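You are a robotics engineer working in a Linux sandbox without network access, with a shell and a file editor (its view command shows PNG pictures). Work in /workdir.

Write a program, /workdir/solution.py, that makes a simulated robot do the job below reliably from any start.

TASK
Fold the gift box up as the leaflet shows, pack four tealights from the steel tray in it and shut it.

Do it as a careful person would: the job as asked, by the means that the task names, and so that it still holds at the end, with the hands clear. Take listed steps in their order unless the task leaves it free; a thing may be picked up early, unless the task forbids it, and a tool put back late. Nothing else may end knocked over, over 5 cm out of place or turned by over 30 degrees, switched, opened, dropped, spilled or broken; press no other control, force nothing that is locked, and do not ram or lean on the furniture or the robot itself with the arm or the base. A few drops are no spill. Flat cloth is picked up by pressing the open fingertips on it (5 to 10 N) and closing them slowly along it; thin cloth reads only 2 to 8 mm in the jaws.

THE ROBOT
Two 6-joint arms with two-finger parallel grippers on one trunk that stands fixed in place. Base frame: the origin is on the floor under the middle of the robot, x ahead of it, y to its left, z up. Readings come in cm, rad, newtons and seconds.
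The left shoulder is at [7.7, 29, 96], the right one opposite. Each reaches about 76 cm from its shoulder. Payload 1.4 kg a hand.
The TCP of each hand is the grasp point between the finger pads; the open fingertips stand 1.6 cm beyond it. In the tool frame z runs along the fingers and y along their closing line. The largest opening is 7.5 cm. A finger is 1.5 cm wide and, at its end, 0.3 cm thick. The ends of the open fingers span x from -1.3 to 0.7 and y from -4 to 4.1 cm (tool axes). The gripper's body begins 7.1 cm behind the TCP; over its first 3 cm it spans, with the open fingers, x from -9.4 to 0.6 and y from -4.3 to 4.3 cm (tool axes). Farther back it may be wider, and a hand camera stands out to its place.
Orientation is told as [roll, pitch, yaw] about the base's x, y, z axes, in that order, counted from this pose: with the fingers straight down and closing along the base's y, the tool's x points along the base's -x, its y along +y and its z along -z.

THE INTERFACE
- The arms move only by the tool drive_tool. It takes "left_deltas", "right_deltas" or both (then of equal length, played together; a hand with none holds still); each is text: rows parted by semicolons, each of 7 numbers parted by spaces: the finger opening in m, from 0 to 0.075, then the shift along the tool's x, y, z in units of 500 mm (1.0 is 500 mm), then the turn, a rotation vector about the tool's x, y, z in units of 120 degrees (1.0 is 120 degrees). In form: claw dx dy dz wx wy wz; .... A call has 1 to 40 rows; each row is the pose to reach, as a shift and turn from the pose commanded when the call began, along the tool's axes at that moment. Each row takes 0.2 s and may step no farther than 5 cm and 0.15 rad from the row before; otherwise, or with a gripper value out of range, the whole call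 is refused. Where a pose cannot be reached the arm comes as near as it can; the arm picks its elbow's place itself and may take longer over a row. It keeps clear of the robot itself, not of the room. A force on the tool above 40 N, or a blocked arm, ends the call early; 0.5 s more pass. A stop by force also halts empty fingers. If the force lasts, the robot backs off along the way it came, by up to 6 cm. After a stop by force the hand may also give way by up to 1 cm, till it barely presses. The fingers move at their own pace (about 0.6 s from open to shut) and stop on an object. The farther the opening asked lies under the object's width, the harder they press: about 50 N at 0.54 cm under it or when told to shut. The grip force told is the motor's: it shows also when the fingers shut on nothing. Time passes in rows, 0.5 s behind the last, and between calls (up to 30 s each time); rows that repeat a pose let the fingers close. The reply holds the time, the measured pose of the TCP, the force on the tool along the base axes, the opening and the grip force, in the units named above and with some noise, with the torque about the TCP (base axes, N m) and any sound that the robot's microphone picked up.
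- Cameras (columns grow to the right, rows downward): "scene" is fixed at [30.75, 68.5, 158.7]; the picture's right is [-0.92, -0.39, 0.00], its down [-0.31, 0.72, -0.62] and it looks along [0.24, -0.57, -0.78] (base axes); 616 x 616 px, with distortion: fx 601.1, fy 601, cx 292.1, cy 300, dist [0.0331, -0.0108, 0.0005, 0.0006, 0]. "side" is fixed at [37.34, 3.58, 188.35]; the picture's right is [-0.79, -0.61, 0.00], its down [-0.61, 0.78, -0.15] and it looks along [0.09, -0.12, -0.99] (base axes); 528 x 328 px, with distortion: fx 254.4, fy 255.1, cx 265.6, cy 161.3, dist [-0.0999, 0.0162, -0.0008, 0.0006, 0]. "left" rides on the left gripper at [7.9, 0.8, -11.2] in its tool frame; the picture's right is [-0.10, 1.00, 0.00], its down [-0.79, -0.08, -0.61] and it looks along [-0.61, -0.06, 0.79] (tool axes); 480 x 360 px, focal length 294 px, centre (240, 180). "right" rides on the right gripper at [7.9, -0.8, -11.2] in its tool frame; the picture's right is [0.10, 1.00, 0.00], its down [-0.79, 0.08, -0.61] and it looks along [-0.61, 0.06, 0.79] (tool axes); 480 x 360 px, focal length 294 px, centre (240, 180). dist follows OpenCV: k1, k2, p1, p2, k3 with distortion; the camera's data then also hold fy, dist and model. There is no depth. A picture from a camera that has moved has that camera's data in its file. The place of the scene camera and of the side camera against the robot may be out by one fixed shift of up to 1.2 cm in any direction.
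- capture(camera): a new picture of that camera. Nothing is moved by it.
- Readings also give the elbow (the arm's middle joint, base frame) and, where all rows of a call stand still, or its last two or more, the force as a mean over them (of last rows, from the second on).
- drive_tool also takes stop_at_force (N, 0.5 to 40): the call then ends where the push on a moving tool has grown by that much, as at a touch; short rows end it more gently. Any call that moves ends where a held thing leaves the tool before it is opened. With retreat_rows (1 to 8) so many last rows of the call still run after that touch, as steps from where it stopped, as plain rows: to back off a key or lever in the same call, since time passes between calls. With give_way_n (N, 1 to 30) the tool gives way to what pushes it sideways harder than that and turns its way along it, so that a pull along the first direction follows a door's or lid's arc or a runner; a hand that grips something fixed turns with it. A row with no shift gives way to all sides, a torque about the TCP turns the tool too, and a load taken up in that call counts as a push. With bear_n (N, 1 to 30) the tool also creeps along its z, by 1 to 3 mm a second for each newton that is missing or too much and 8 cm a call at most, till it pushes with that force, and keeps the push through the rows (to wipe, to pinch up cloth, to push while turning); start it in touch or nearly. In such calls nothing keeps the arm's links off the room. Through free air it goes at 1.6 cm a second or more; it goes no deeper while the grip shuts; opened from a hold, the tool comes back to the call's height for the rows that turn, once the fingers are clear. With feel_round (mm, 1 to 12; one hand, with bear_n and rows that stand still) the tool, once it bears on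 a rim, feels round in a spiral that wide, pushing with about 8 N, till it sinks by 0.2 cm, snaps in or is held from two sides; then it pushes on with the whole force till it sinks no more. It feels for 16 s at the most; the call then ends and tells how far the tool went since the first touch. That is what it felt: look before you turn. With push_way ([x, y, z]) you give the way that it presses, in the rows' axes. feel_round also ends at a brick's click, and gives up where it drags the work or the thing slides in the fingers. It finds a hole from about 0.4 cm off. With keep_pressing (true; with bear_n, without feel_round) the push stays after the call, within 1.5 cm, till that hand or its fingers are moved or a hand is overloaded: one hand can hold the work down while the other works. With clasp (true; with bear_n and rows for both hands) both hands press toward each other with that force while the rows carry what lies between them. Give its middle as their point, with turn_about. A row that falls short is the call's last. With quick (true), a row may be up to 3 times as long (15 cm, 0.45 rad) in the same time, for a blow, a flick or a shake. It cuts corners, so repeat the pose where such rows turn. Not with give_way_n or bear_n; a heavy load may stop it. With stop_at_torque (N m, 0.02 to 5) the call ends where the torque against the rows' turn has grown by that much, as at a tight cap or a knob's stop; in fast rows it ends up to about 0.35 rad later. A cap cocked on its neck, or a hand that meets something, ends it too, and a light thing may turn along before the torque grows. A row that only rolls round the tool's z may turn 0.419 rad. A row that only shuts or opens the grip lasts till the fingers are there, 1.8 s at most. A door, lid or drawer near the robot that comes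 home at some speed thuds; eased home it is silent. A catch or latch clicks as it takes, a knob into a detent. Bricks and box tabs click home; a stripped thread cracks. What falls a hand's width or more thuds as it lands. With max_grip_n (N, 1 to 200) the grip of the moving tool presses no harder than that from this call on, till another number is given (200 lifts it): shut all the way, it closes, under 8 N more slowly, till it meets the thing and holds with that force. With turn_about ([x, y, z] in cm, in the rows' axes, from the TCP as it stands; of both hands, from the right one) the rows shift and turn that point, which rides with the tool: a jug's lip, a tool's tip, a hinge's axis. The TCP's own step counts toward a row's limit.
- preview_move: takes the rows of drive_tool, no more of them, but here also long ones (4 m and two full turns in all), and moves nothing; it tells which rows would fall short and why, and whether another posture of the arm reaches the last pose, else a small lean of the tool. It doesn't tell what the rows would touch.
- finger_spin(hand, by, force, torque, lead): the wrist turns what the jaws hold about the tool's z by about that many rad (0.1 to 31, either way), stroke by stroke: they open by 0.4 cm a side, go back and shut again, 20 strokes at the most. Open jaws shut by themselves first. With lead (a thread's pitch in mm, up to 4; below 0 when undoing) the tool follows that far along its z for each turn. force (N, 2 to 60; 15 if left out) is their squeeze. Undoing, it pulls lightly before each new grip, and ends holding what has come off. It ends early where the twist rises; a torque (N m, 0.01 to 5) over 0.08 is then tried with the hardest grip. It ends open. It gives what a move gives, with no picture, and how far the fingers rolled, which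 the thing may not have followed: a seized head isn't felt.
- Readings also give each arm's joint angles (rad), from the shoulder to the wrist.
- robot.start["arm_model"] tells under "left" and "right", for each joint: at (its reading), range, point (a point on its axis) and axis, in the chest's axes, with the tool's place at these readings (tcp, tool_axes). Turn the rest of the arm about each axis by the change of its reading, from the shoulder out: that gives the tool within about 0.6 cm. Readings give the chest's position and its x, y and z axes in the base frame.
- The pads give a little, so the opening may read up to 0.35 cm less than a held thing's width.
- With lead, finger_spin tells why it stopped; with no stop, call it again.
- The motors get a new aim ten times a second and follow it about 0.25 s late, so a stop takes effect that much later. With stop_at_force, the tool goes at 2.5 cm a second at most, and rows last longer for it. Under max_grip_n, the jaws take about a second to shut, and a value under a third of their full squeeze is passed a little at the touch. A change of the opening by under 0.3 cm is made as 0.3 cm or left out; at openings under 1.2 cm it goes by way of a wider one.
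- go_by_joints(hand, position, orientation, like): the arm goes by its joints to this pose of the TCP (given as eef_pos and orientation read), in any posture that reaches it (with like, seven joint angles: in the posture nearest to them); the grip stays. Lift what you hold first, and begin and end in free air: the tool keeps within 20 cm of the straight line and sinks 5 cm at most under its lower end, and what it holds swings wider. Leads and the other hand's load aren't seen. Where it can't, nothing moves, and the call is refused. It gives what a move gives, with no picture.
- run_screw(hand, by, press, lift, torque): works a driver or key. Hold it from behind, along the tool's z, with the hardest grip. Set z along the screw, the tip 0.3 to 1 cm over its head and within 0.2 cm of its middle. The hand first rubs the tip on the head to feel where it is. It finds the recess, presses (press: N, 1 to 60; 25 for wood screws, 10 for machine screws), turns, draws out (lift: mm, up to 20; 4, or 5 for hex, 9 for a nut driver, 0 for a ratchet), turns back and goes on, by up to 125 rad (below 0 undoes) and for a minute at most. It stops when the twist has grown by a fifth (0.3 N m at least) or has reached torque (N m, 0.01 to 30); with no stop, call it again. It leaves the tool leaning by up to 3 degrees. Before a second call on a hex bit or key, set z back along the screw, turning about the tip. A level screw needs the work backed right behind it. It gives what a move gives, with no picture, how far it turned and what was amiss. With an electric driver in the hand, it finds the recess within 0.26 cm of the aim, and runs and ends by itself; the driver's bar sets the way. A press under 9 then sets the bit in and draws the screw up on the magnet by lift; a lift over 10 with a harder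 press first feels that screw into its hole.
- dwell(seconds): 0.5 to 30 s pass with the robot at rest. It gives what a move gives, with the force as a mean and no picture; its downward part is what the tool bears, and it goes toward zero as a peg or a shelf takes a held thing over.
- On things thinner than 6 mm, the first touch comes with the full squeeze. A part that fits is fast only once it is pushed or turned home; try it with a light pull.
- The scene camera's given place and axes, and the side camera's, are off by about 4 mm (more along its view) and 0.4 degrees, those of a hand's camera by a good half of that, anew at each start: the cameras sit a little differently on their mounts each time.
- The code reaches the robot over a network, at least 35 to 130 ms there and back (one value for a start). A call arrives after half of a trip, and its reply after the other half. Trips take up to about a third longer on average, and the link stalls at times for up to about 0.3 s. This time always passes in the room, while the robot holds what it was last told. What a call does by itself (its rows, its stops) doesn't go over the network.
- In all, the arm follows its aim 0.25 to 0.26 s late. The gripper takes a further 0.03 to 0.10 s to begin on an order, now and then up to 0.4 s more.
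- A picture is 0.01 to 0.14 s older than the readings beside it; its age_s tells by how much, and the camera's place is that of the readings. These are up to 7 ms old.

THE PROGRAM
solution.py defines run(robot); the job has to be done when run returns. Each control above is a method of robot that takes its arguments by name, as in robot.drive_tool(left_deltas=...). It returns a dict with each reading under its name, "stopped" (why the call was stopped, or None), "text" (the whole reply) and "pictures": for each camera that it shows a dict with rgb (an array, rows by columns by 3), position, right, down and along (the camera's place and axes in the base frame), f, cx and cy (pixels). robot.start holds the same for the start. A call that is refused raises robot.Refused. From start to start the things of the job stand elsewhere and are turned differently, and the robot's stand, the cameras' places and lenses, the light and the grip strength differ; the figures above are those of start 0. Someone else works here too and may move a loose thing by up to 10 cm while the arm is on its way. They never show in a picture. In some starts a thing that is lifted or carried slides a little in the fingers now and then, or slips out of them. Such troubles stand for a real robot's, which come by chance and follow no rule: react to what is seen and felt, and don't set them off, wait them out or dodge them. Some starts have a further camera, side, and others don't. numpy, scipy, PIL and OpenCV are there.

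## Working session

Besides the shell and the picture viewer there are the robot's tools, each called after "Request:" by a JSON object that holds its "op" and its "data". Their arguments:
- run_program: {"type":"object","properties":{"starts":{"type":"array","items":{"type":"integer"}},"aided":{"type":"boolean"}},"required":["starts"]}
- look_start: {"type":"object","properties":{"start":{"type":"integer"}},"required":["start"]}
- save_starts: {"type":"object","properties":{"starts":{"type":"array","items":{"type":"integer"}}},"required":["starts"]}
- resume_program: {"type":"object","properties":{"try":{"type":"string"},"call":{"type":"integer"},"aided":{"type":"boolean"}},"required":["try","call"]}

Start 0 reads:
t: 0.0
left_eef_pos: [31.02, 11.67, 97.53]
left_orientation: [-0.023, 0.004, -0.013]
left_force: [-1.1, 0.4, -0.2]
left_moment: [-0.02, -0.02, 0.01]
left_finger_gap: 7.5
left_grip_force: 0.0
left_joint angles: [0.548, 0.279, 0.0, 1.525, 1.33, 1.548, 0.534]
left_elbow: [13.9, 25.2, 121.39]
right_eef_pos: [25.78, -46.8, 100.68]
right_orientation: [-0.005, 0.025, -0.016]
right_force: [0.2, 0.7, -0.5]
right_moment: [-0.01, 0.0, -0.02]
right_finger_gap: 7.5
right_grip_force: 0.1
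right_joint angles: [-0.6, 0.105, 0.0, 1.613, 1.442, 1.59, -0.583]
right_elbow: [9.99, -32.69, 122.3]
chest position: [0.01, 0.0, 96.01]
chest axes: [[1.0, 0.0004, 0.0], [-0.0004, 1.0, 0.0], [0.0, 0.0, 1.0]]
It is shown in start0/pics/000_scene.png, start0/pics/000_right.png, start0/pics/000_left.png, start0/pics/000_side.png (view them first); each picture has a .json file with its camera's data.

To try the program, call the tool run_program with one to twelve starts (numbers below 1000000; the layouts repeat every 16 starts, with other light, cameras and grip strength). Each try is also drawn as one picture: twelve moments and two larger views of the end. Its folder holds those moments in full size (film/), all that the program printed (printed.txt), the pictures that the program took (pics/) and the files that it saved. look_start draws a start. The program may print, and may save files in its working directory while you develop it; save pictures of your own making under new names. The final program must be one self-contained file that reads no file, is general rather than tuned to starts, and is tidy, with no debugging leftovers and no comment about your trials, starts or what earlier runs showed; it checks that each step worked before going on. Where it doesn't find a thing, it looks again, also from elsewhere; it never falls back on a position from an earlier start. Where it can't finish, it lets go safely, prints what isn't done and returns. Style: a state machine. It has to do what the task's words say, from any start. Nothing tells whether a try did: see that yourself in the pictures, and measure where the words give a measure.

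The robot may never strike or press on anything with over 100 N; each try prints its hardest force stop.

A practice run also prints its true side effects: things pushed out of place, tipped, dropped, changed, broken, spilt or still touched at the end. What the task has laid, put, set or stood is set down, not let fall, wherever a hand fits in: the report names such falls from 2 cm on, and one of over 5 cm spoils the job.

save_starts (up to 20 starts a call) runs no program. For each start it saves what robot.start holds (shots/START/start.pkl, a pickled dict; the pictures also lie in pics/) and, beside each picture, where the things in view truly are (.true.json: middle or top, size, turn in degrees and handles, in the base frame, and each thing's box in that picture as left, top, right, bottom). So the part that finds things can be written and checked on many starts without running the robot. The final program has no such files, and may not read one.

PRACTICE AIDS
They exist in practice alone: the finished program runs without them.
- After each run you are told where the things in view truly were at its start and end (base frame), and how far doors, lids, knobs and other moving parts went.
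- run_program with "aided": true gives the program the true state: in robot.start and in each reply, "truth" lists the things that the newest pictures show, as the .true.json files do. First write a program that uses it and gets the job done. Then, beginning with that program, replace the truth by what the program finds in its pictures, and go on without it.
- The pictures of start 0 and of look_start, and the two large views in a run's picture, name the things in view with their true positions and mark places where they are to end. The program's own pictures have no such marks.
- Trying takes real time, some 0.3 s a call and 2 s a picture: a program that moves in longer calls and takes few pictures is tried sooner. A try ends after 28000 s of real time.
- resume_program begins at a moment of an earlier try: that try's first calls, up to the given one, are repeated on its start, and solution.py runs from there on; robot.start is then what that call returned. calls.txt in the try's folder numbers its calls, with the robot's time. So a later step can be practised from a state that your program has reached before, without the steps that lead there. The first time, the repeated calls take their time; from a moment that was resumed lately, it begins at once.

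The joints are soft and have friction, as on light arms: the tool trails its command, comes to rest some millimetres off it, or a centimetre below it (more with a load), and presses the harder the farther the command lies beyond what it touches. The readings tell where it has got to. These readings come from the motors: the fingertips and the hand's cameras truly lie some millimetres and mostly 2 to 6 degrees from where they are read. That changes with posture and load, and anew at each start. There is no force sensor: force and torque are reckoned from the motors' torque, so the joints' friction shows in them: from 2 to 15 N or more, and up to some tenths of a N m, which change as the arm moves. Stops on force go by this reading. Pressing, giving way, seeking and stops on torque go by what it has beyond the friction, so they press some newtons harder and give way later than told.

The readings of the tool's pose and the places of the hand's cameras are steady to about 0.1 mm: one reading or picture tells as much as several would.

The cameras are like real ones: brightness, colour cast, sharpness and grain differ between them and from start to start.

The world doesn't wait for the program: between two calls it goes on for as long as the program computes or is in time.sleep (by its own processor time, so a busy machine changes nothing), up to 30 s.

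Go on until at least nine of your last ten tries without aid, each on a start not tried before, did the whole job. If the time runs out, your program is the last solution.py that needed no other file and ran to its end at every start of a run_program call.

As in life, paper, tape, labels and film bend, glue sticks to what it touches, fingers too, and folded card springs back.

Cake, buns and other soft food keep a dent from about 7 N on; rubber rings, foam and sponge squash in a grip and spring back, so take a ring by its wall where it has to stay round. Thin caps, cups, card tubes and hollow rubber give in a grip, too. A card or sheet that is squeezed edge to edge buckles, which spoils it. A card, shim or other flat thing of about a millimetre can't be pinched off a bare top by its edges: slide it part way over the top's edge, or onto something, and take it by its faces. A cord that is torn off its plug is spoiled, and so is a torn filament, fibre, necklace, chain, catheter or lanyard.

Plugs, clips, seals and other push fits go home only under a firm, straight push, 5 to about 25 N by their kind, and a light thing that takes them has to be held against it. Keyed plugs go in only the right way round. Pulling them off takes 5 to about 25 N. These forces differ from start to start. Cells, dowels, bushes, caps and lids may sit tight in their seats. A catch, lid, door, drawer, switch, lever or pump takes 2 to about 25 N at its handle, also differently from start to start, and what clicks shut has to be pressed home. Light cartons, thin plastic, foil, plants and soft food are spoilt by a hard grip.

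```bash
cd /workdir; ls -laR . | head -50; nproc; free -g; python3 -V; pip list 2>/dev/null | head -50
```

```text
.:
total 16
drwxr-xr-x  4 agent agent 4096 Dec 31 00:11 .
drwxr-xr-x 22 root  root  4096 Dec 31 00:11 ..
drwxr-xr-x  2 agent agent 4096 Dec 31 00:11 pics
drwxr-xr-x  3 agent agent 4096 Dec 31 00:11 start0

./pics:
total 8
drwxr-xr-x 2 agent agent 4096 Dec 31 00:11 .
drwxr-xr-x 4 agent agent 4096 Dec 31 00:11 ..

./start0:
total 12
drwxr-xr-x 3 agent agent 4096 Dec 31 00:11 .
drwxr-xr-x 4 agent agent 4096 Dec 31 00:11 ..
drwxr-xr-x 2 agent agent 4096 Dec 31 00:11 pics

./start0/pics:
total 1300
drwxr-xr-x 2 agent agent   4096 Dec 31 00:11 .
drwxr-xr-x 3 agent agent   4096 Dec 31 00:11 ..
-rw-r--r-- 1 agent agent    198 Jan  1  1970 000_left.json
-rw-r--r-- 1 agent agent 251486 Jan  1  1970 000_left.png
-rw-r--r-- 1 agent agent    196 Jan  1  1970 000_right.json
-rw-r--r-- 1 agent agent 235300 Jan  1  1970 000_right.png
-rw-r--r-- 1 agent agent    273 Jan  1  1970 000_scene.json
-rw-r--r-- 1 agent agent 513882 Jan  1  1970 000_scene.png
-rw-r--r-- 1 agent agent    274 Jan  1  1970 000_side.json
-rw-r--r-- 1 agent agent 297231 Jan  1  1970 000_side.png
2
               total        used        free      shared  buff/cache   available
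Mem:               3           0           3           0           0           3
Swap:              0           0           0
Python 3.13.15
```

View /workdir/start0/pics/000_scene.png

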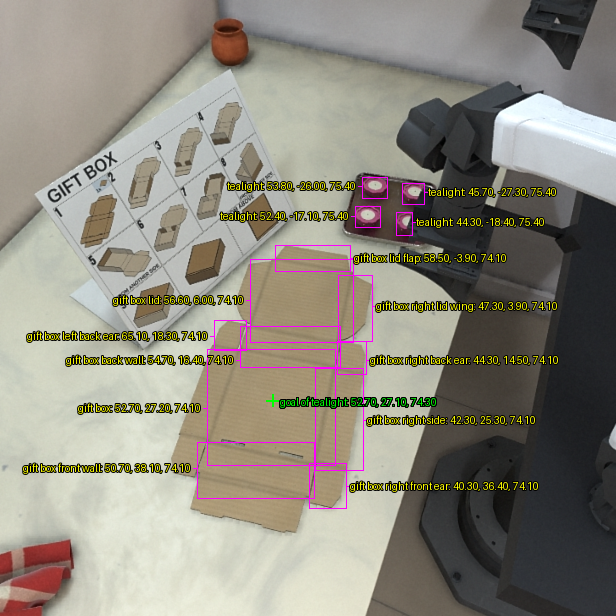

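View /workdir/start0/pics/000_right.png

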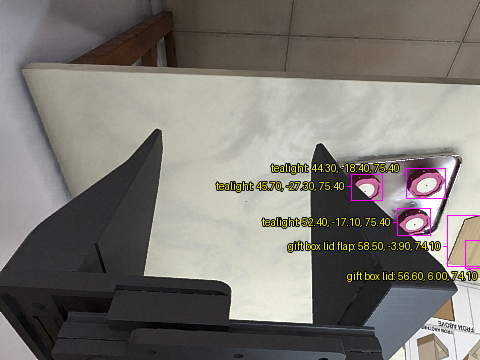

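View /workdir/start0/pics/000_left.png

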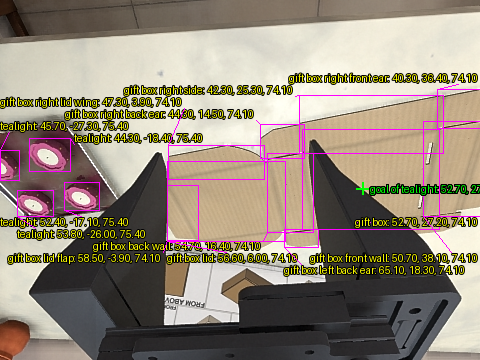

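View /workdir/start0/pics/000_side.png

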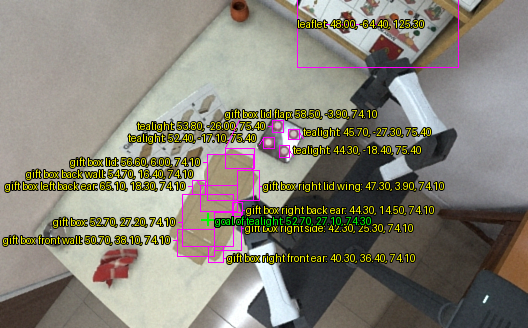

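Request:
{"op": "save_starts", "data": {"starts": [0,1,2,3,4,5,6,7,8,9,10,11,12,13,14,15]}}

```text
shots/0: start.pkl, pics/000_scene.true.json, pics/000_right.true.json, pics/000_left.true.json, pics/000_side.true.json
shots/1: start.pkl, pics/000_scene.true.json, pics/000_right.true.json, pics/000_left.true.json, pics/000_side.true.json
shots/2: start.pkl, pics/000_scene.true.json, pics/000_right.true.json, pics/000_left.true.json, pics/000_side.true.json
shots/3: start.pkl, pics/000_scene.true.json, pics/000_right.true.json, pics/000_left.true.json, pics/000_side.true.json
shots/4: start.pkl, pics/000_scene.true.json, pics/000_right.true.json, pics/000_left.true.json, pics/000_side.true.json
shots/5: start.pkl, pics/000_scene.true.json, pics/000_right.true.json, pics/000_left.true.json, pics/000_side.true.json
shots/6: start.pkl, pics/000_scene.true.json, pics/000_right.true.json, pics/000_left.true.json, pics/000_side.true.json
shots/7: start.pkl, pics/000_scene.true.json, pics/000_right.true.json, pics/000_left.true.json, pics/000_side.true.json
shots/8: start.pkl, pics/000_scene.true.json, pics/000_right.true.json, pics/000_left.true.json, pics/000_side.true.json
shots/9: start.pkl, pics/000_scene.true.json, pics/000_right.true.json, pics/000_left.true.json, pics/000_side.true.json
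shots/10: start.pkl, pics/000_scene.true.json, pics/000_right.true.json, pics/000_left.true.json, pics/000_side.true.json
shots/11: start.pkl, pics/000_scene.true.json, pics/000_right.true.json, pics/000_left.true.json, pics/000_side.true.json
shots/12: start.pkl, pics/000_scene.true.json, pics/000_right.true.json, pics/000_left.true.json, pics/000_side.true.json
shots/13: start.pkl, pics/000_scene.true.json, pics/000_right.true.json, pics/000_left.true.json, pics/000_side.true.json
shots/14: start.pkl, pics/000_scene.true.json, pics/000_right.true.json, pics/000_left.true.json, pics/000_side.true.json
shots/15: start.pkl, pics/000_scene.true.json, pics/000_right.true.json, pics/000_left.true.json, pics/000_side.true.json
```

```bash
cd /workdir; cat start0/pics/*.json; python3 -c "import numpy, scipy, cv2, PIL; print(numpy.__version__, scipy.__version__, cv2.__version__, PIL.__version__)"; python3 -c "import matplotlib" ; python3 -c "import mujoco"; which gcc g++
```

```text
{"position": [23.16, 12.81, 108.72], "right": [0.1088, 0.9938, -0.0232], "down": [0.7893, -0.0721, 0.6098], "along": [0.6044, -0.0846, -0.7921], "f": 294.1, "cx": 240.0, "cy": 180.0, "age_s": 0.049}{"position": [18.02, -47.38, 112.1], "right": [-0.0825, 0.9966, -0.0025], "down": [0.8036, 0.068, 0.5914], "along": [0.5895, 0.0468, -0.8065], "f": 294.1, "cx": 240.0, "cy": 180.0, "age_s": 0.044}{"position": [30.75, 68.5, 158.7], "right": [-0.9192, -0.3937, 0.0], "down": [-0.3083, 0.7199, -0.6218], "along": [0.2448, -0.5716, -0.7832], "f": 601.1, "cx": 292.1, "cy": 300.0, "fy": 601.0, "dist": [0.0331, -0.0108, 0.0005, 0.0006, 0], "model": "radial", "age_s": 0.076}{"position": [37.34, 3.58, 188.35], "right": [-0.7895, -0.6137, 0.0], "down": [-0.6072, 0.7811, -0.1457], "along": [0.0894, -0.115, -0.9893],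 "f": 254.4, "cx": 265.6, "cy": 161.3, "fy": 255.1, "dist": [-0.0999, 0.0162, -0.0008, 0.0006, 0], "model": "radial", "age_s": 0.089}2.3.5 1.16.1 4.12.0 12.3.0Traceback (most recent call last):
  File "<string>", line 1, in <module>
    import matplotlib
ModuleNotFoundError: No module named 'matplotlib'
which: no gcc in (/usr/local/sbin:/usr/local/bin:/usr/sbin:/usr/bin:/sbin:/bin)
which: no g++ in (/usr/local/sbin:/usr/local/bin:/usr/sbin:/usr/bin:/sbin:/bin)
```

```bash
cd /workdir; mkdir -p v; python3 -c "
import pickle, numpy as np, cv2
ims=[]
for s in range(16):
    d=pickle.load(open(f'shots/{s}/start.pkl','rb'))
    p=d['pictures']['scene']
    print(s,p['rgb'].shape,p['position'],p['along'],p['f'],list(d['pictures']), d['left_eef_pos'],d['right_eef_pos'],d['chest position'])
    im=p['rgb'][:,:,::-1]
    h,w=im.shape[:2]; k=500/max(h,w)
    im=cv2.resize(im,None,fx=k,fy=k,interpolation=cv2.INTER_AREA)
    o=np.zeros((500,500,3),np.uint8); o[:im.shape[0],:im.shape[1]]=im
    cv2.putText(o,str(s),(5,25),0,1,(0,255,255),2)
    ims.append(o)
for j in range(2):
    cv2.imwrite(f'v/sc{j}.png',np.vstack([np.hstack(ims[j*8+i*4:j*8+i*4+4]) for i in range(2)]))
d=pickle.load(open(f'shots/0/start.pkl','rb'))
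im=d['pictures']['scene']['rgb'][:,:,::-1]
cv2.imwrite('v/leaf.png',cv2.resize(im[50:360,20:320],None,fx=4,fy=4,interpolation=cv2.INTER_CUBIC))
cv2.imwrite('v/blank.png',cv2.resize(im[160:550,150:450],None,fx=3,fy=3,interpolation=cv2.INTER_CUBIC))
"

```

```text
0 (616, 616, 3) [ 30.75  68.5  158.7 ] [ 0.2448 -0.5716 -0.7832] 601.1 ['scene', 'right', 'left', 'side'] [31.02, 11.67, 97.53] [25.78, -46.8, 100.68] [0.01, 0.0, 96.01]
1 (616, 616, 3) [ 16.95  86.68 140.45] [ 0.2345 -0.7101 -0.6639] 671.0 ['scene', 'right', 'left', 'side'] [30.29, 14.57, 98.79] [26.28, -7.66, 100.07] [0.0, -0.01, 96.02]
2 (616, 616, 3) [ 90.85  59.44 193.44] [-0.4731 -0.3871 -0.7914] 838.5 ['scene', 'right', 'left', 'side'] [26.97, -2.01, 95.53] [30.82, -34.12, 95.18] [0.01, 0.0, 96.0]
3 (616, 616, 3) [  1.64 113.99 150.37] [ 0.2443 -0.8038 -0.5424] 856.5 ['scene', 'right', 'left', 'side'] [31.61, 10.09, 95.32] [37.97, -28.13, 95.19] [-0.02, -0.02, 95.99]
4 (616, 616, 3) [-38.93  75.32 152.81] [ 0.5297 -0.6508 -0.544 ] 845.8 ['scene', 'right', 'left', 'side'] [26.83, -3.62, 97.76] [32.93, -36.16, 95.3] [0.01, 0.0, 96.01]
5 (616, 616, 3) [  1.41  85.95 143.2 ] [ 0.2479 -0.6608 -0.7084] 669.7 ['scene', 'right', 'left', 'side'] [27.72, 19.34, 102.2] [27.25, -4.67, 95.06] [-0.01, 0.02, 95.99]
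6 (616, 616, 3) [ -3.08  82.63 135.46] [ 0.4705 -0.6615 -0.584 ] 671.6 ['scene', 'right', 'left', 'side'] [33.29, 21.55, 98.01] [26.75, -5.51, 98.39] [-0.0, -0.01, 95.99]
7 (616, 616, 3) [ 42.68  57.36 167.25] [ 0.0515 -0.5398 -0.8402] 563.8 ['scene', 'right', 'left', 'side'] [27.4, 1.94, 95.31] [21.95, -50.61, 101.36] [-0.01, 0.0, 96.0]
8 (616, 616, 3) [ 12.87  87.29 135.07] [ 0.356  -0.7179 -0.5983] 632.6 ['scene', 'right', 'left', 'side'] [30.75, 12.51, 100.74] [35.08, -18.53, 95.14] [-0.0, -0.01, 96.01]
9 (616, 616, 3) [ 46.36  68.79 157.99] [ 0.0199 -0.6417 -0.7667] 600.5 ['scene', 'right', 'left', 'side'] [25.9, 8.31, 99.44] [23.78, -48.83, 97.4] [-0.01, 0.0, 96.01]
10 (616, 616, 3) [ -7.46  95.01 159.9 ] [ 0.3555 -0.6829 -0.6382] 823.0 ['scene', 'right', 'left', 'side'] [32.32, 9.88, 97.43] [23.07, -49.63, 99.29] [0.0, -0.03, 96.0]
11 (616, 616, 3) [ -6.5  116.85 152.64] [ 0.3076 -0.7752 -0.5518] 856.5 ['scene', 'right', 'left', 'side'] [34.04, 20.37, 95.02] [32.48, -7.44, 95.15] [-0.01, -0.01, 96.02]
12 (616, 616, 3) [ 35.61  77.66 152.4 ] [ 0.1634 -0.6246 -0.7636] 558.6 ['scene', 'right', 'left', 'side'] [28.95, 17.15, 98.31] [26.81, -6.23, 99.64] [0.01, -0.01, 95.98]
13 (616, 616, 3) [-20.53  72.48 151.06] [ 0.5166 -0.493  -0.7001] 593.5 ['scene', 'right', 'left', 'side'] [29.86, 14.79, 102.19] [27.83, -43.17, 98.68] [-0.0, -0.0, 96.03]
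14 (616, 616, 3) [ 92.38 -18.9  170.61] [-0.5067  0.3624 -0.7823] 703.1 ['scene', 'right', 'left', 'side'] [31.48, 23.77, 99.46] [29.41, -40.38, 94.77] [-0.01, 0.01, 96.0]
15 (616, 616, 3) [ 29.44 -33.98 161.74] [ 0.1956  0.5141 -0.8351] 648.2 ['scene', 'right', 'left', 'side'] [29.75, 15.87, 101.43] [26.97, -5.95, 95.16] [0.0, -0.01, 95.99]
```

View /workdir/v/sc0.png

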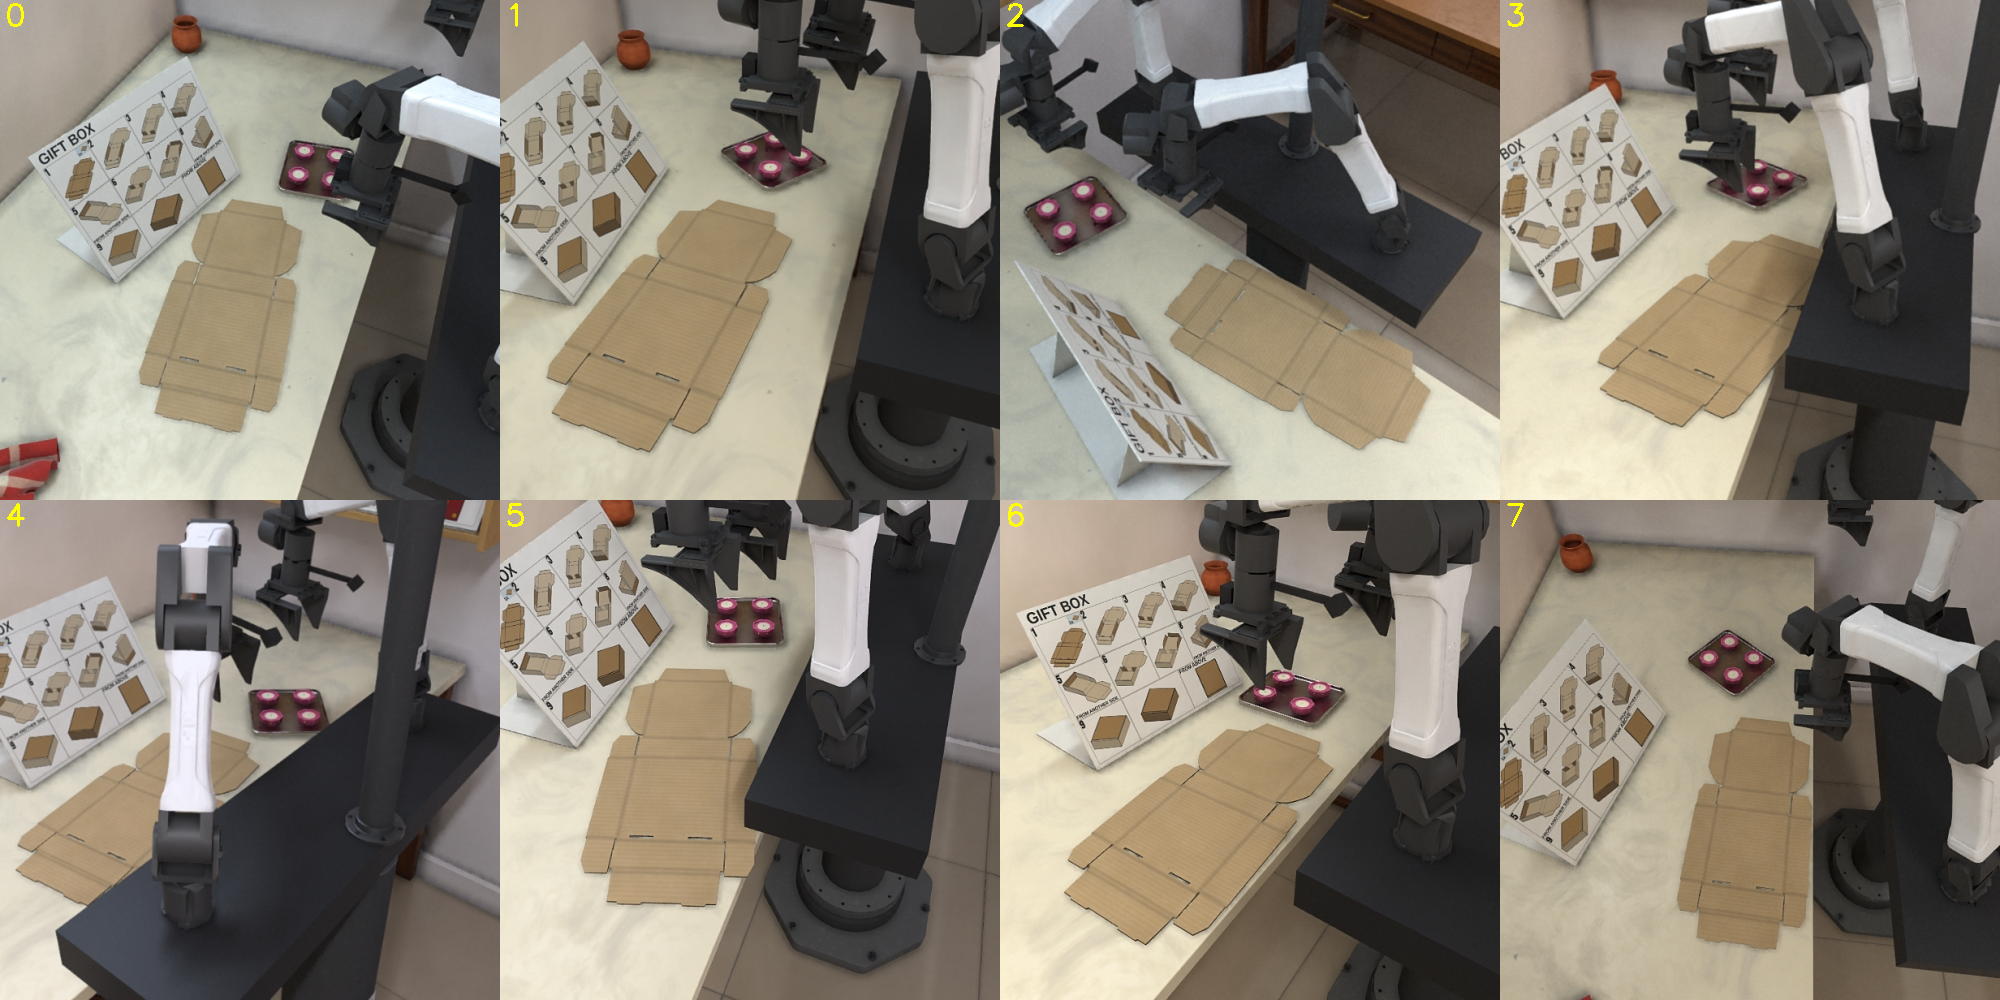

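View /workdir/v/sc1.png

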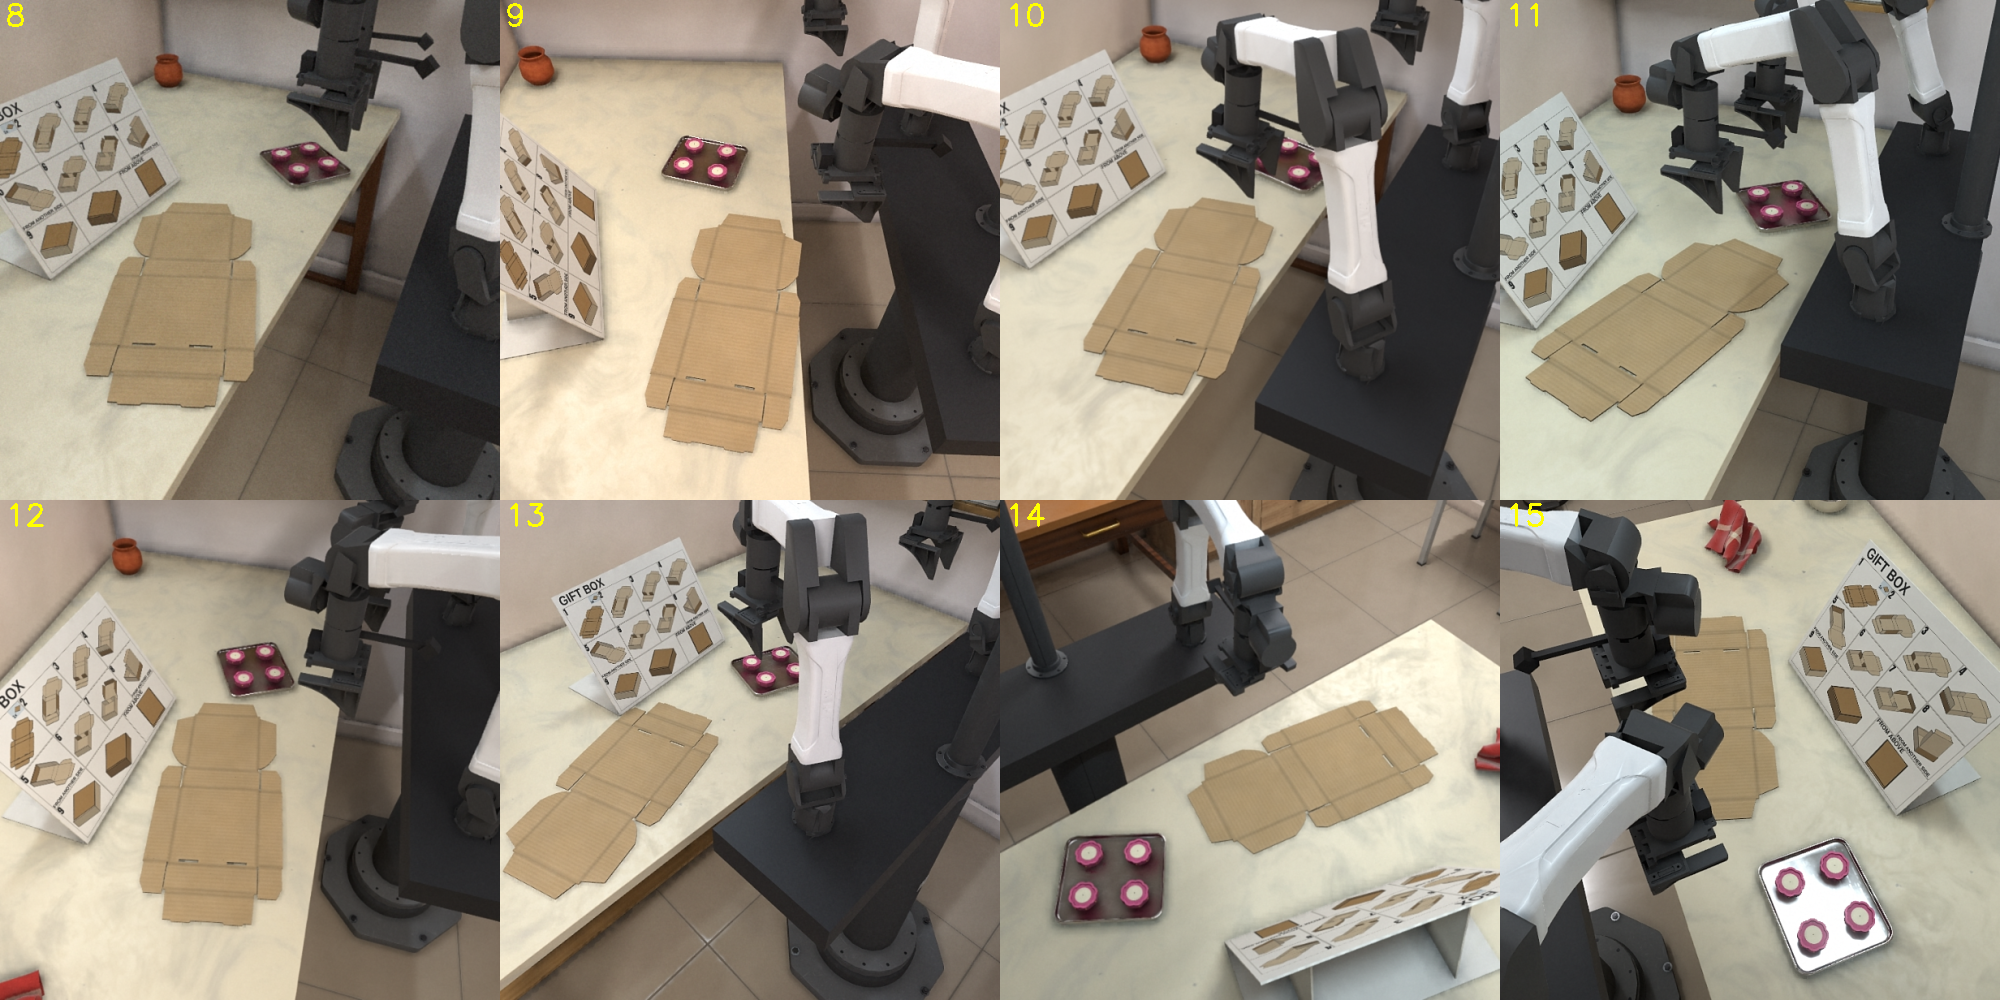

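View /workdir/v/leaf.png

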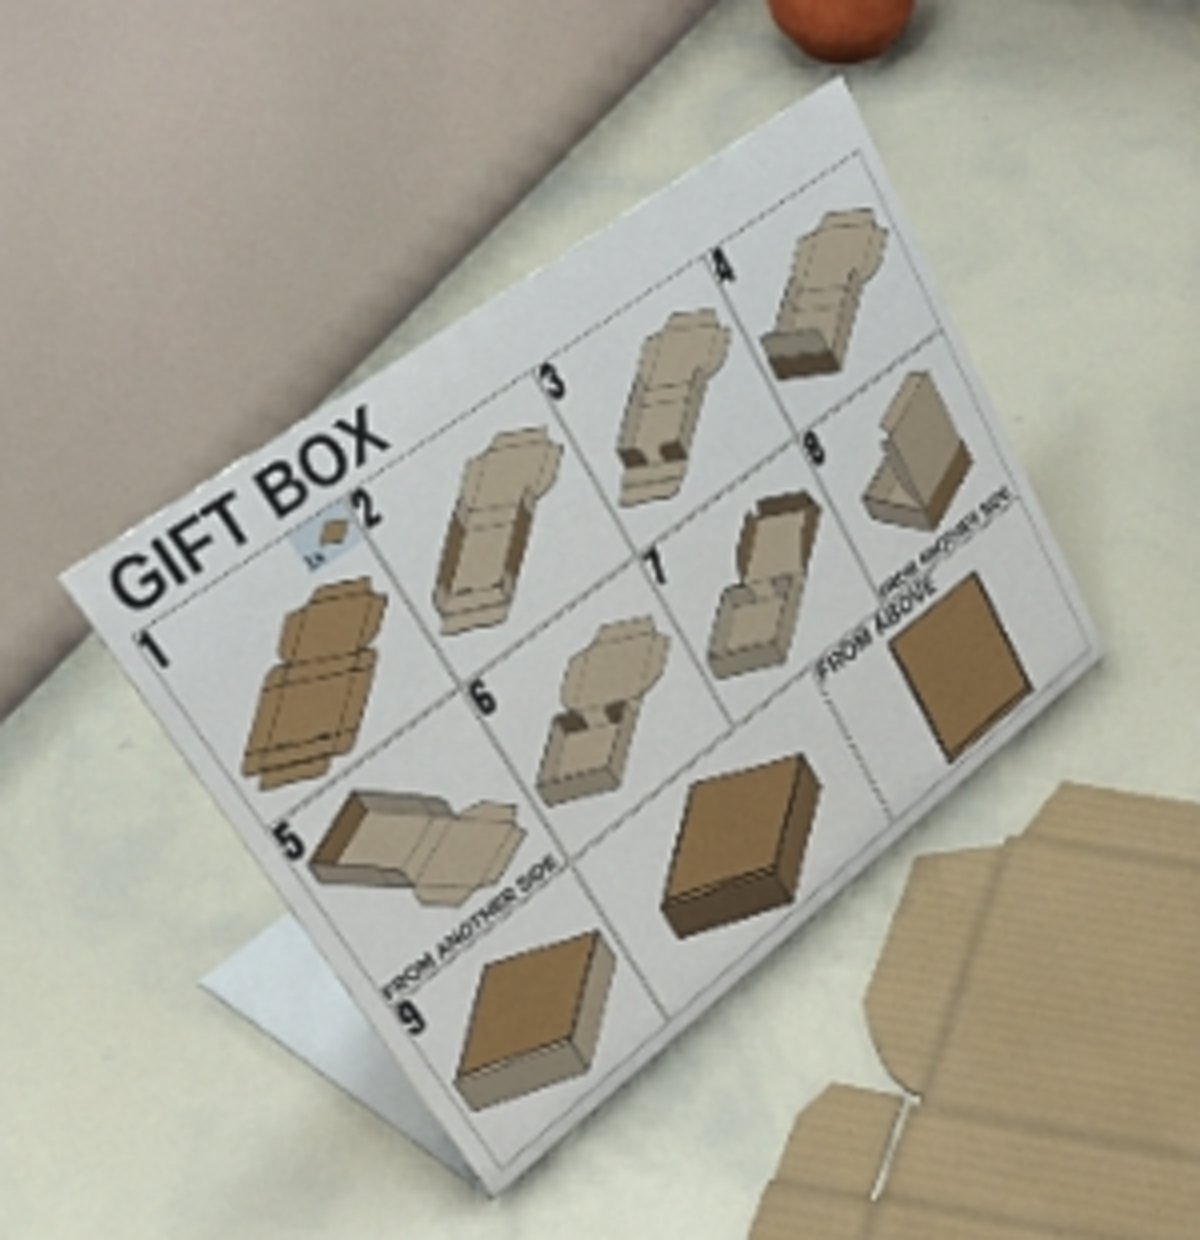

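View /workdir/v/blank.png

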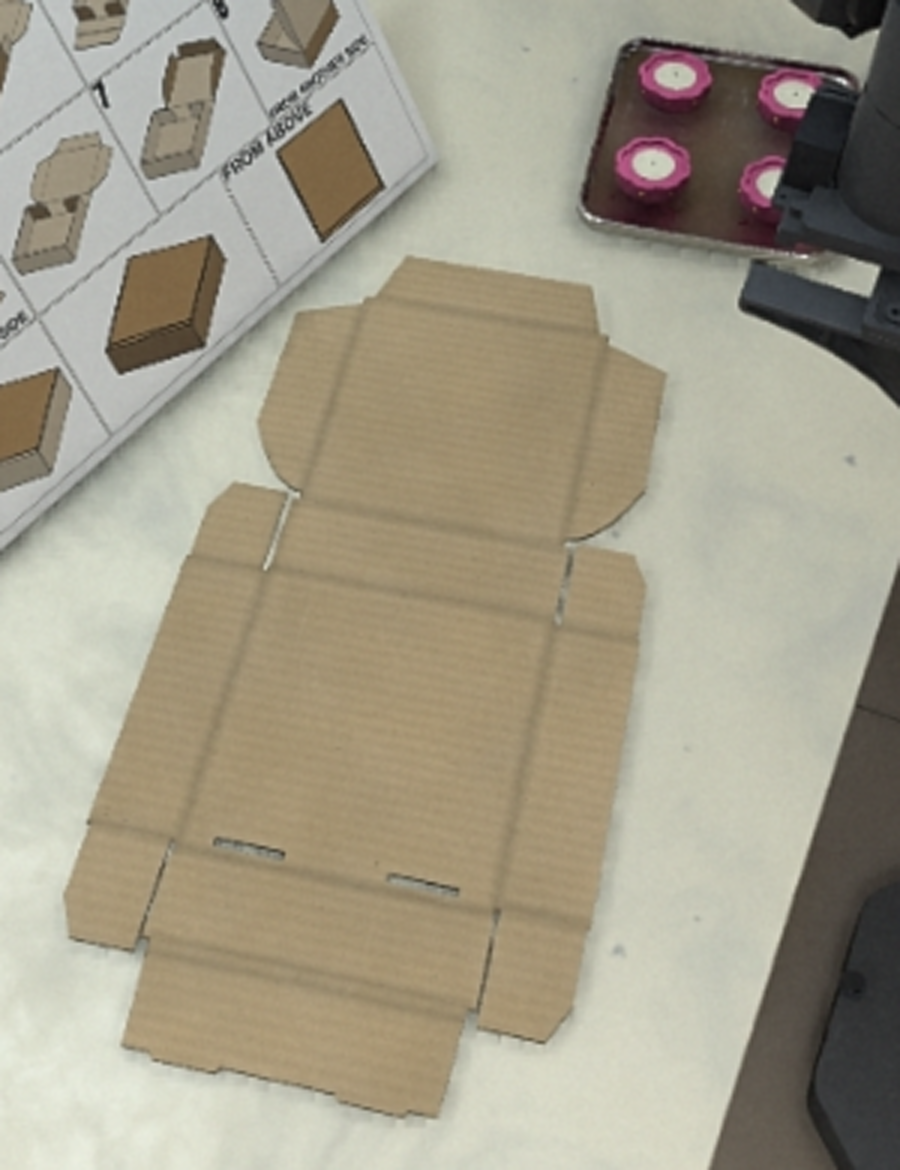

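```bash
cd /workdir; cat > tab.py <<'E'
import json, numpy as np, glob
for s in range(16):
    T={}
    tl=set()
    for f in glob.glob(f'shots/{s}/pics/*.true.json'):
        for t in json.load(open(f))['things']:
            if t['name']=='tealight': tl.add(tuple(t['centre']))
            else: T[t['name']]=t
    b=T['gift box']
    print(s,b['centre'],b['size'],b['yaw'],sorted(tl))
    c=np.array(b['centre']); a=np.radians(b['yaw']); R=np.array([[np.cos(a),np.sin(a),0],[-np.sin(a),np.cos(a),0],[0,0,1]])
    for n,t in sorted(T.items()):
        if 'pivot' in t:
            if s<3: print('    ',n,np.round(R@(t['centre']-c),1),'piv',np.round(R@(t['pivot']-c),1),'ax',np.round(R@t['axis'],1),[np.round(R@(h-c),1) for h in t.get('handles',[])],t['shut_open'],t['now'])
        elif n not in('gift box',): print('    ',n,{k:v for k,v in t.items() if k not in('name','box')})
E
python3 tab.py
```

```text
0 [52.7, 27.2, 74.1] [16.3, 17.3, 0.3] -170.0 [(44.3, -18.4, 75.4), (45.7, -27.3, 75.4), (52.4, -17.1, 75.4), (53.8, -26.0, 75.4)]
     gift box back wall [-0.1 11.   0. ] piv [-0.1  8.6  0. ] ax [1. 0. 0.] [] [90.0, 0.0] -0.0
     gift box front wall [  0.1 -11.1   0. ] piv [ 0.1 -8.7  0. ] ax [-1. -0.  0.] [] [90.0, 0.0] -0.0
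     gift box inside {'top': [52.7, 27.1, 74.3], 'size': [13.6, 13.6], 'yaw': -170.0}
     gift box left back ear [-10.7  10.9   0. ] piv [-10.7   8.2   0. ] ax [1. 0. 0.] [array([-9.7, 13. ,  0. ])] [90.0, 0.0] 0.0
     gift box lid [-0.2 21.6  0. ] piv [-0.2 13.4  0. ] ax [1. 0. 0.] [] [90.0, 0.0] 0.0
     gift box lid flap [-0.3 31.6  0. ] piv [-0.2 29.7  0. ] ax [1. 0. 0.] [array([-0.3, 32.9,  0. ])] [90.0, 0.0] 0.0
     gift box right back ear [10.5 11.   0. ] piv [10.5  8.4  0. ] ax [1. 0. 0.] [array([10. , 13.1,  0. ])] [90.0, 0.0] 0.0
     gift box right front ear [ 10.6 -11.2   0. ] piv [10.6 -8.3  0. ] ax [-1. -0.  0.] [array([ 10.2, -13.5,   0. ])] [90.0, 0.0] -0.0
     gift box right lid wing [ 9.4 22.   0. ] piv [ 7.5 21.6  0. ] ax [ 0. -1.  0.] [array([10.7, 23.1,  0. ])] [90.0, 0.0] 0.0
     gift box right side [10.6  0.1  0. ] piv [ 8.1 -0.   0. ] ax [ 0. -1.  0.] [] [90.0, 0.0] 0.0
     leaflet {'centre': [48.0, -64.4, 125.3], 'size': [42.0, 19.3, 26.5], 'yaw': -180.0, 'tilt': 0, 'foot_top_z': [112.0, 138.5]}
1 [45.3, 37.7, 74.1] [16.3, 17.3, 0.3] 176.0 [(36.5, -14.6, 75.4), (41.4, -8.0, 75.4), (43.7, -20.0, 75.4), (48.6, -13.4, 75.4)]
     gift box back wall [-0.1 11.1  0. ] piv [-0.   8.7  0. ] ax [ 1. -0.  0.] [] [90.0, 0.0] -0.0
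     gift box inside {'top': [45.3, 37.5, 74.3], 'size': [13.6, 13.6], 'yaw': 176.0}
     gift box left back ear [-10.6  11.    0. ] piv [-10.7   8.4   0. ] ax [ 1. -0.  0.] [array([-9.6, 13.1,  0. ])] [90.0, 0.0] 0.0
     gift box left lid wing [-9.7 22.   0. ] piv [-7.7 21.6  0. ] ax [0. 1. 0.] [array([-10.9,  23.1,   0. ])] [90.0, 0.0] 0.0
     gift box left side [-10.6   0.1   0. ] piv [-8.2  0.   0. ] ax [0. 1. 0.] [] [90.0, 0.0] 0.0
     gift box lid [-0.1 21.6  0. ] piv [-0.  13.5  0. ] ax [ 1. -0.  0.] [] [90.0, 0.0] 0.0
     gift box lid flap [-0.1 31.8  0. ] piv [-0.1 29.8  0. ] ax [ 1. -0.  0.] [array([-0.1, 33. ,  0. ])] [90.0, 0.0] 0.0
     gift box right back ear [10.5 11.1  0. ] piv [10.5  8.4  0. ] ax [ 1. -0.  0.] [array([10.1, 13.1,  0. ])] [90.0, 0.0] 0.0
     gift box right lid wing [ 9.5 22.   0. ] piv [ 7.6 21.7  0. ] ax [-0. -1.  0.] [array([10.8, 23.1,  0. ])] [90.0, 0.0] 0.0
     gift box right side [10.5  0.   0. ] piv [8.1 0.1 0. ] ax [-0. -1.  0.] [] [90.0, 0.0] 0.0
     steel tray {'centre': [42.6, -14.0, 74.6], 'size': [17.0, 19.0, 1.2], 'yaw': 53.0, 'tilt': 0, 'foot_top_z': [74.0, 75.2]}
2 [32.5, 18.7, 74.1] [16.3, 17.3, 0.3] 6.0 [(30.2, -35.4, 75.4), (32.2, -27.4, 75.4), (38.9, -37.6, 75.4), (40.9, -29.6, 75.4)]
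     gift box front wall [  0.  -11.1   0. ] piv [ 0.1 -8.7  0. ] ax [-1. -0.  0.] [] [90.0, 0.0] -0.0
     gift box inner wall [  0.1 -16.5   0. ] piv [  0.1 -14.1   0. ] ax [-1. -0.  0.] [array([  0.1, -18. ,   0. ])] [90.0, 0.0] 0.0
     gift box inside {'top': [32.5, 18.9, 74.3], 'size': [13.6, 13.6], 'yaw': 6.0}
     gift box left back ear [-10.6  11.    0. ] piv [-10.6   8.3   0. ] ax [1. 0. 0.] [array([-9.6, 13.1,  0. ])] [90.0, 0.0] 0.0
     gift box left front ear [-10.4 -11.3   0. ] piv [-10.5  -8.3   0. ] ax [-1. -0.  0.] [array([ -9.5, -13.6,   0. ])] [90.0, 0.0] -0.0
     gift box left side [-10.6   0.    0. ] piv [-8.1 -0.   0. ] ax [-0.  1.  0.] [] [90.0, 0.0] -0.0
     gift box right front ear [ 10.7 -11.2   0. ] piv [10.7 -8.3  0. ] ax [-1. -0.  0.] [array([ 10.3, -13.4,   0. ])] [90.0, 0.0] -0.0
     gift box right side [10.6  0.1  0. ] piv [8.1 0.  0. ] ax [ 0. -1.  0.] [] [90.0, 0.0] 0.0
     gift box wall top [  0.1 -13.8   0. ] piv [  0.1 -13.4   0. ] ax [-1. -0.  0.] [] [90.0, 0.0] -0.0
     leaflet {'centre': [61.3, 8.7, 87.3], 'size': [42.0, 19.3, 26.5], 'yaw': -106.0, 'tilt': 0, 'foot_top_z': [74.0, 100.5]}
     steel tray {'centre': [35.5, -32.5, 74.6], 'size': [17.0, 19.0, 1.2], 'yaw': -104.0, 'tilt': 0, 'foot_top_z': [74.0, 75.2]}
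3 [32.5, 29.7, 74.1] [16.3, 17.3, 0.3] 166.0 [(33.2, -26.7, 75.4), (37.1, -18.6, 75.4), (40.6, -30.2, 75.4), (44.5, -22.1, 75.4)]
     gift box inside {'top': [32.5, 29.6, 74.3], 'size': [13.6, 13.6], 'yaw': 166.0}
     steel tray {'centre': [38.8, -24.4, 74.6], 'size': [17.0, 19.0, 1.2], 'yaw': -25.0, 'tilt': 0, 'foot_top_z': [74.0, 75.2]}
4 [36.0, 14.0, 74.1] [16.3, 17.3, 0.3] -172.0 [(29.7, -34.6, 75.4), (35.6, -41.4, 75.4), (35.9, -29.2, 75.4), (41.8, -36.0, 75.4)]
     gift box inside {'top': [36.0, 13.8, 74.3], 'size': [13.6, 13.6], 'yaw': -172.0}
     steel tray {'centre': [35.7, -35.3, 74.6], 'size': [17.0, 19.0, 1.2], 'yaw': -139.0, 'tilt': 0, 'foot_top_z': [74.0, 75.2]}
5 [29.9, 38.0, 74.1] [16.3, 17.3, 0.3] -162.0 [(31.4, -10.9, 75.4), (34.6, -19.3, 75.4), (39.1, -8.0, 75.4), (42.3, -16.4, 75.4)]
     gift box inside {'top': [29.9, 37.8, 74.3], 'size': [13.6, 13.6], 'yaw': -162.0}
     steel tray {'centre': [36.9, -13.6, 74.6], 'size': [17.0, 19.0, 1.2], 'yaw': -159.0, 'tilt': 0, 'foot_top_z': [74.0, 75.2]}
6 [38.6, 37.2, 74.1] [16.3, 17.3, 0.3] -178.0 [(42.0, -4.2, 75.4), (42.3, -12.4, 75.4), (51.0, -3.8, 75.4), (51.3, -12.0, 75.4)]
     gift box inside {'top': [38.6, 37.0, 74.3], 'size': [13.6, 13.6], 'yaw': -178.0}
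     steel tray {'centre': [46.7, -8.1, 74.6], 'size': [17.0, 19.0, 1.2], 'yaw': 92.0, 'tilt': 0, 'foot_top_z': [74.0, 75.2]}
7 [43.5, 22.7, 74.1] [16.3, 17.3, 0.3] 177.0 [(46.2, -29.9, 75.4), (51.2, -23.4, 75.4), (53.4, -35.4, 75.4), (58.4, -28.9, 75.4)]
     gift box inside {'top': [43.5, 22.5, 74.3], 'size': [13.6, 13.6], 'yaw': 177.0}
     leaflet {'centre': [48.0, -69.4, 125.3], 'size': [42.0, 19.3, 26.5], 'yaw': -180.0, 'tilt': 0, 'foot_top_z': [112.0, 138.5]}
8 [49.7, 36.2, 74.1] [16.3, 17.3, 0.3] -156.0 [(42.8, -22.4, 75.4), (48.1, -16.2, 75.4), (49.7, -28.2, 75.4), (55.0, -22.0, 75.4)]
     gift box inside {'top': [49.8, 36.0, 74.3], 'size': [13.6, 13.6], 'yaw': -156.0}
     steel tray {'centre': [48.9, -22.2, 74.6], 'size': [17.0, 19.0, 1.2], 'yaw': -130.0, 'tilt': 0, 'foot_top_z': [74.0, 75.2]}
9 [48.7, 22.9, 74.1] [16.3, 17.3, 0.3] 172.0 [(51.0, -31.9, 75.4), (53.1, -24.0, 75.4), (59.7, -34.2, 75.4), (61.8, -26.3, 75.4)]
     gift box inside {'top': [48.6, 22.7, 74.3], 'size': [13.6, 13.6], 'yaw': 172.0}
     leaflet {'centre': [53.0, -69.4, 125.3], 'size': [42.0, 19.3, 26.5], 'yaw': -180.0, 'tilt': 0, 'foot_top_z': [112.0, 138.5]}
10 [42.3, 22.8, 74.1] [16.3, 17.3, 0.3] -168.0 [(37.7, -33.4, 75.4), (39.4, -25.4, 75.4), (46.5, -35.2, 75.4), (48.2, -27.2, 75.4)]
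     gift box inside {'top': [42.3, 22.6, 74.3], 'size': [13.6, 13.6], 'yaw': -168.0}
11 [43.1, 37.1, 74.1] [16.3, 17.3, 0.3] 164.0 [(28.9, -12.4, 75.4), (34.6, -19.4, 75.4), (35.3, -7.2, 75.4), (41.0, -14.2, 75.4)]
     gift box inside {'top': [43.1, 37.0, 74.3], 'size': [13.6, 13.6], 'yaw': 164.0}
     steel tray {'centre': [35.0, -13.3, 74.6], 'size': [17.0, 19.0, 1.2], 'yaw': 39.0, 'tilt': 0, 'foot_top_z': [74.0, 75.2]}
12 [49.8, 35.0, 74.1] [16.3, 17.3, 0.3] -169.0 [(47.3, -10.0, 75.4), (51.5, -17.9, 75.4), (54.5, -6.1, 75.4), (58.7, -14.0, 75.4)]
     gift box inside {'top': [49.9, 34.8, 74.3], 'size': [13.6, 13.6], 'yaw': -169.0}
     steel tray {'centre': [53.0, -12.0, 74.6], 'size': [17.0, 19.0, 1.2], 'yaw': 28.0, 'tilt': 0, 'foot_top_z': [74.0, 75.2]}
13 [47.4, 37.1, 74.1] [16.3, 17.3, 0.3] 19.0 [(44.3, -11.3, 75.4), (47.1, -2.8, 75.4), (52.1, -13.9, 75.4), (54.9, -5.4, 75.4)]
     gift box inside {'top': [47.4, 37.3, 74.3], 'size': [13.6, 13.6], 'yaw': 19.0}
     leaflet {'centre': [43.0, -59.4, 125.3], 'size': [42.0, 19.3, 26.5], 'yaw': -180.0, 'tilt': 0, 'foot_top_z': [112.0, 138.5]}
     steel tray {'centre': [49.6, -8.4, 74.6], 'size': [17.0, 19.0, 1.2], 'yaw': 162.0, 'tilt': 0, 'foot_top_z': [74.0, 75.2]}
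14 [46.1, 42.2, 74.1] [16.3, 17.3, 0.3] 170.0 [(36.0, -12.3, 75.4), (40.9, -4.8, 75.4), (42.8, -16.8, 75.4), (47.8, -9.2, 75.4)]
     gift box inside {'top': [46.1, 42.1, 74.3], 'size': [13.6, 13.6], 'yaw': 170.0}
     leaflet {'centre': [43.0, -59.4, 125.3], 'size': [42.0, 19.3, 26.5], 'yaw': -180.0, 'tilt': 0, 'foot_top_z': [112.0, 138.5]}
     steel tray {'centre': [41.9, -10.8, 74.6], 'size': [17.0, 19.0, 1.2], 'yaw': -33.0, 'tilt': 0, 'foot_top_z': [74.0, 75.2]}
15 [51.3, 37.2, 74.1] [16.3, 17.3, 0.3] 162.0 [(47.9, -19.8, 75.4), (48.0, -10.8, 75.4), (56.1, -19.9, 75.4), (56.2, -10.9, 75.4)]
     gift box inside {'top': [51.2, 37.0, 74.3], 'size': [13.6, 13.6], 'yaw': 162.0}
     steel tray {'centre': [52.1, -15.3, 74.6], 'size': [17.0, 19.0, 1.2], 'yaw': 179.0, 'tilt': 0, 'foot_top_z': [74.0, 75.2]}
```

Request:
{"op": "look_start", "data": {"start": 2}}

```text
t: 0.0
left_eef_pos: [26.97, -2.01, 95.53]
left_orientation: [-0.026, 0.003, -0.019]
left_force: [-0.6, 0.7, 0.3]
left_moment: [0.02, 0.01, 0.01]
left_finger_gap: 7.49
left_grip_force: 0.0
left_joint angles: [0.894, 0.527, 0.0, 1.255, 1.342, 1.552, 0.876]
left_elbow: [15.61, 18.1, 118.8]
right_eef_pos: [30.82, -34.12, 95.18]
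right_orientation: [-0.021, -0.009, 0.021]
right_force: [-0.1, 0.8, 0.4]
right_moment: [0.0, 0.0, 0.02]
right_finger_gap: 7.49
right_grip_force: 0.0
right_joint angles: [-0.126, 0.082, 0.0, 1.85, 1.197, 1.592, -0.147]
right_elbow: [10.11, -30.49, 122.32]
chest position: [0.01, 0.0, 96.0]
chest axes: [[1.0, 0.0, 0.0], [0.0, 1.0, 0.0], [0.0, 0.0, 1.0]]
pictures: runs/002_start2/pics/000_scene.png, runs/002_start2/pics/000_right.png, runs/002_start2/pics/000_left.png, runs/002_start2/pics/000_side.png
```

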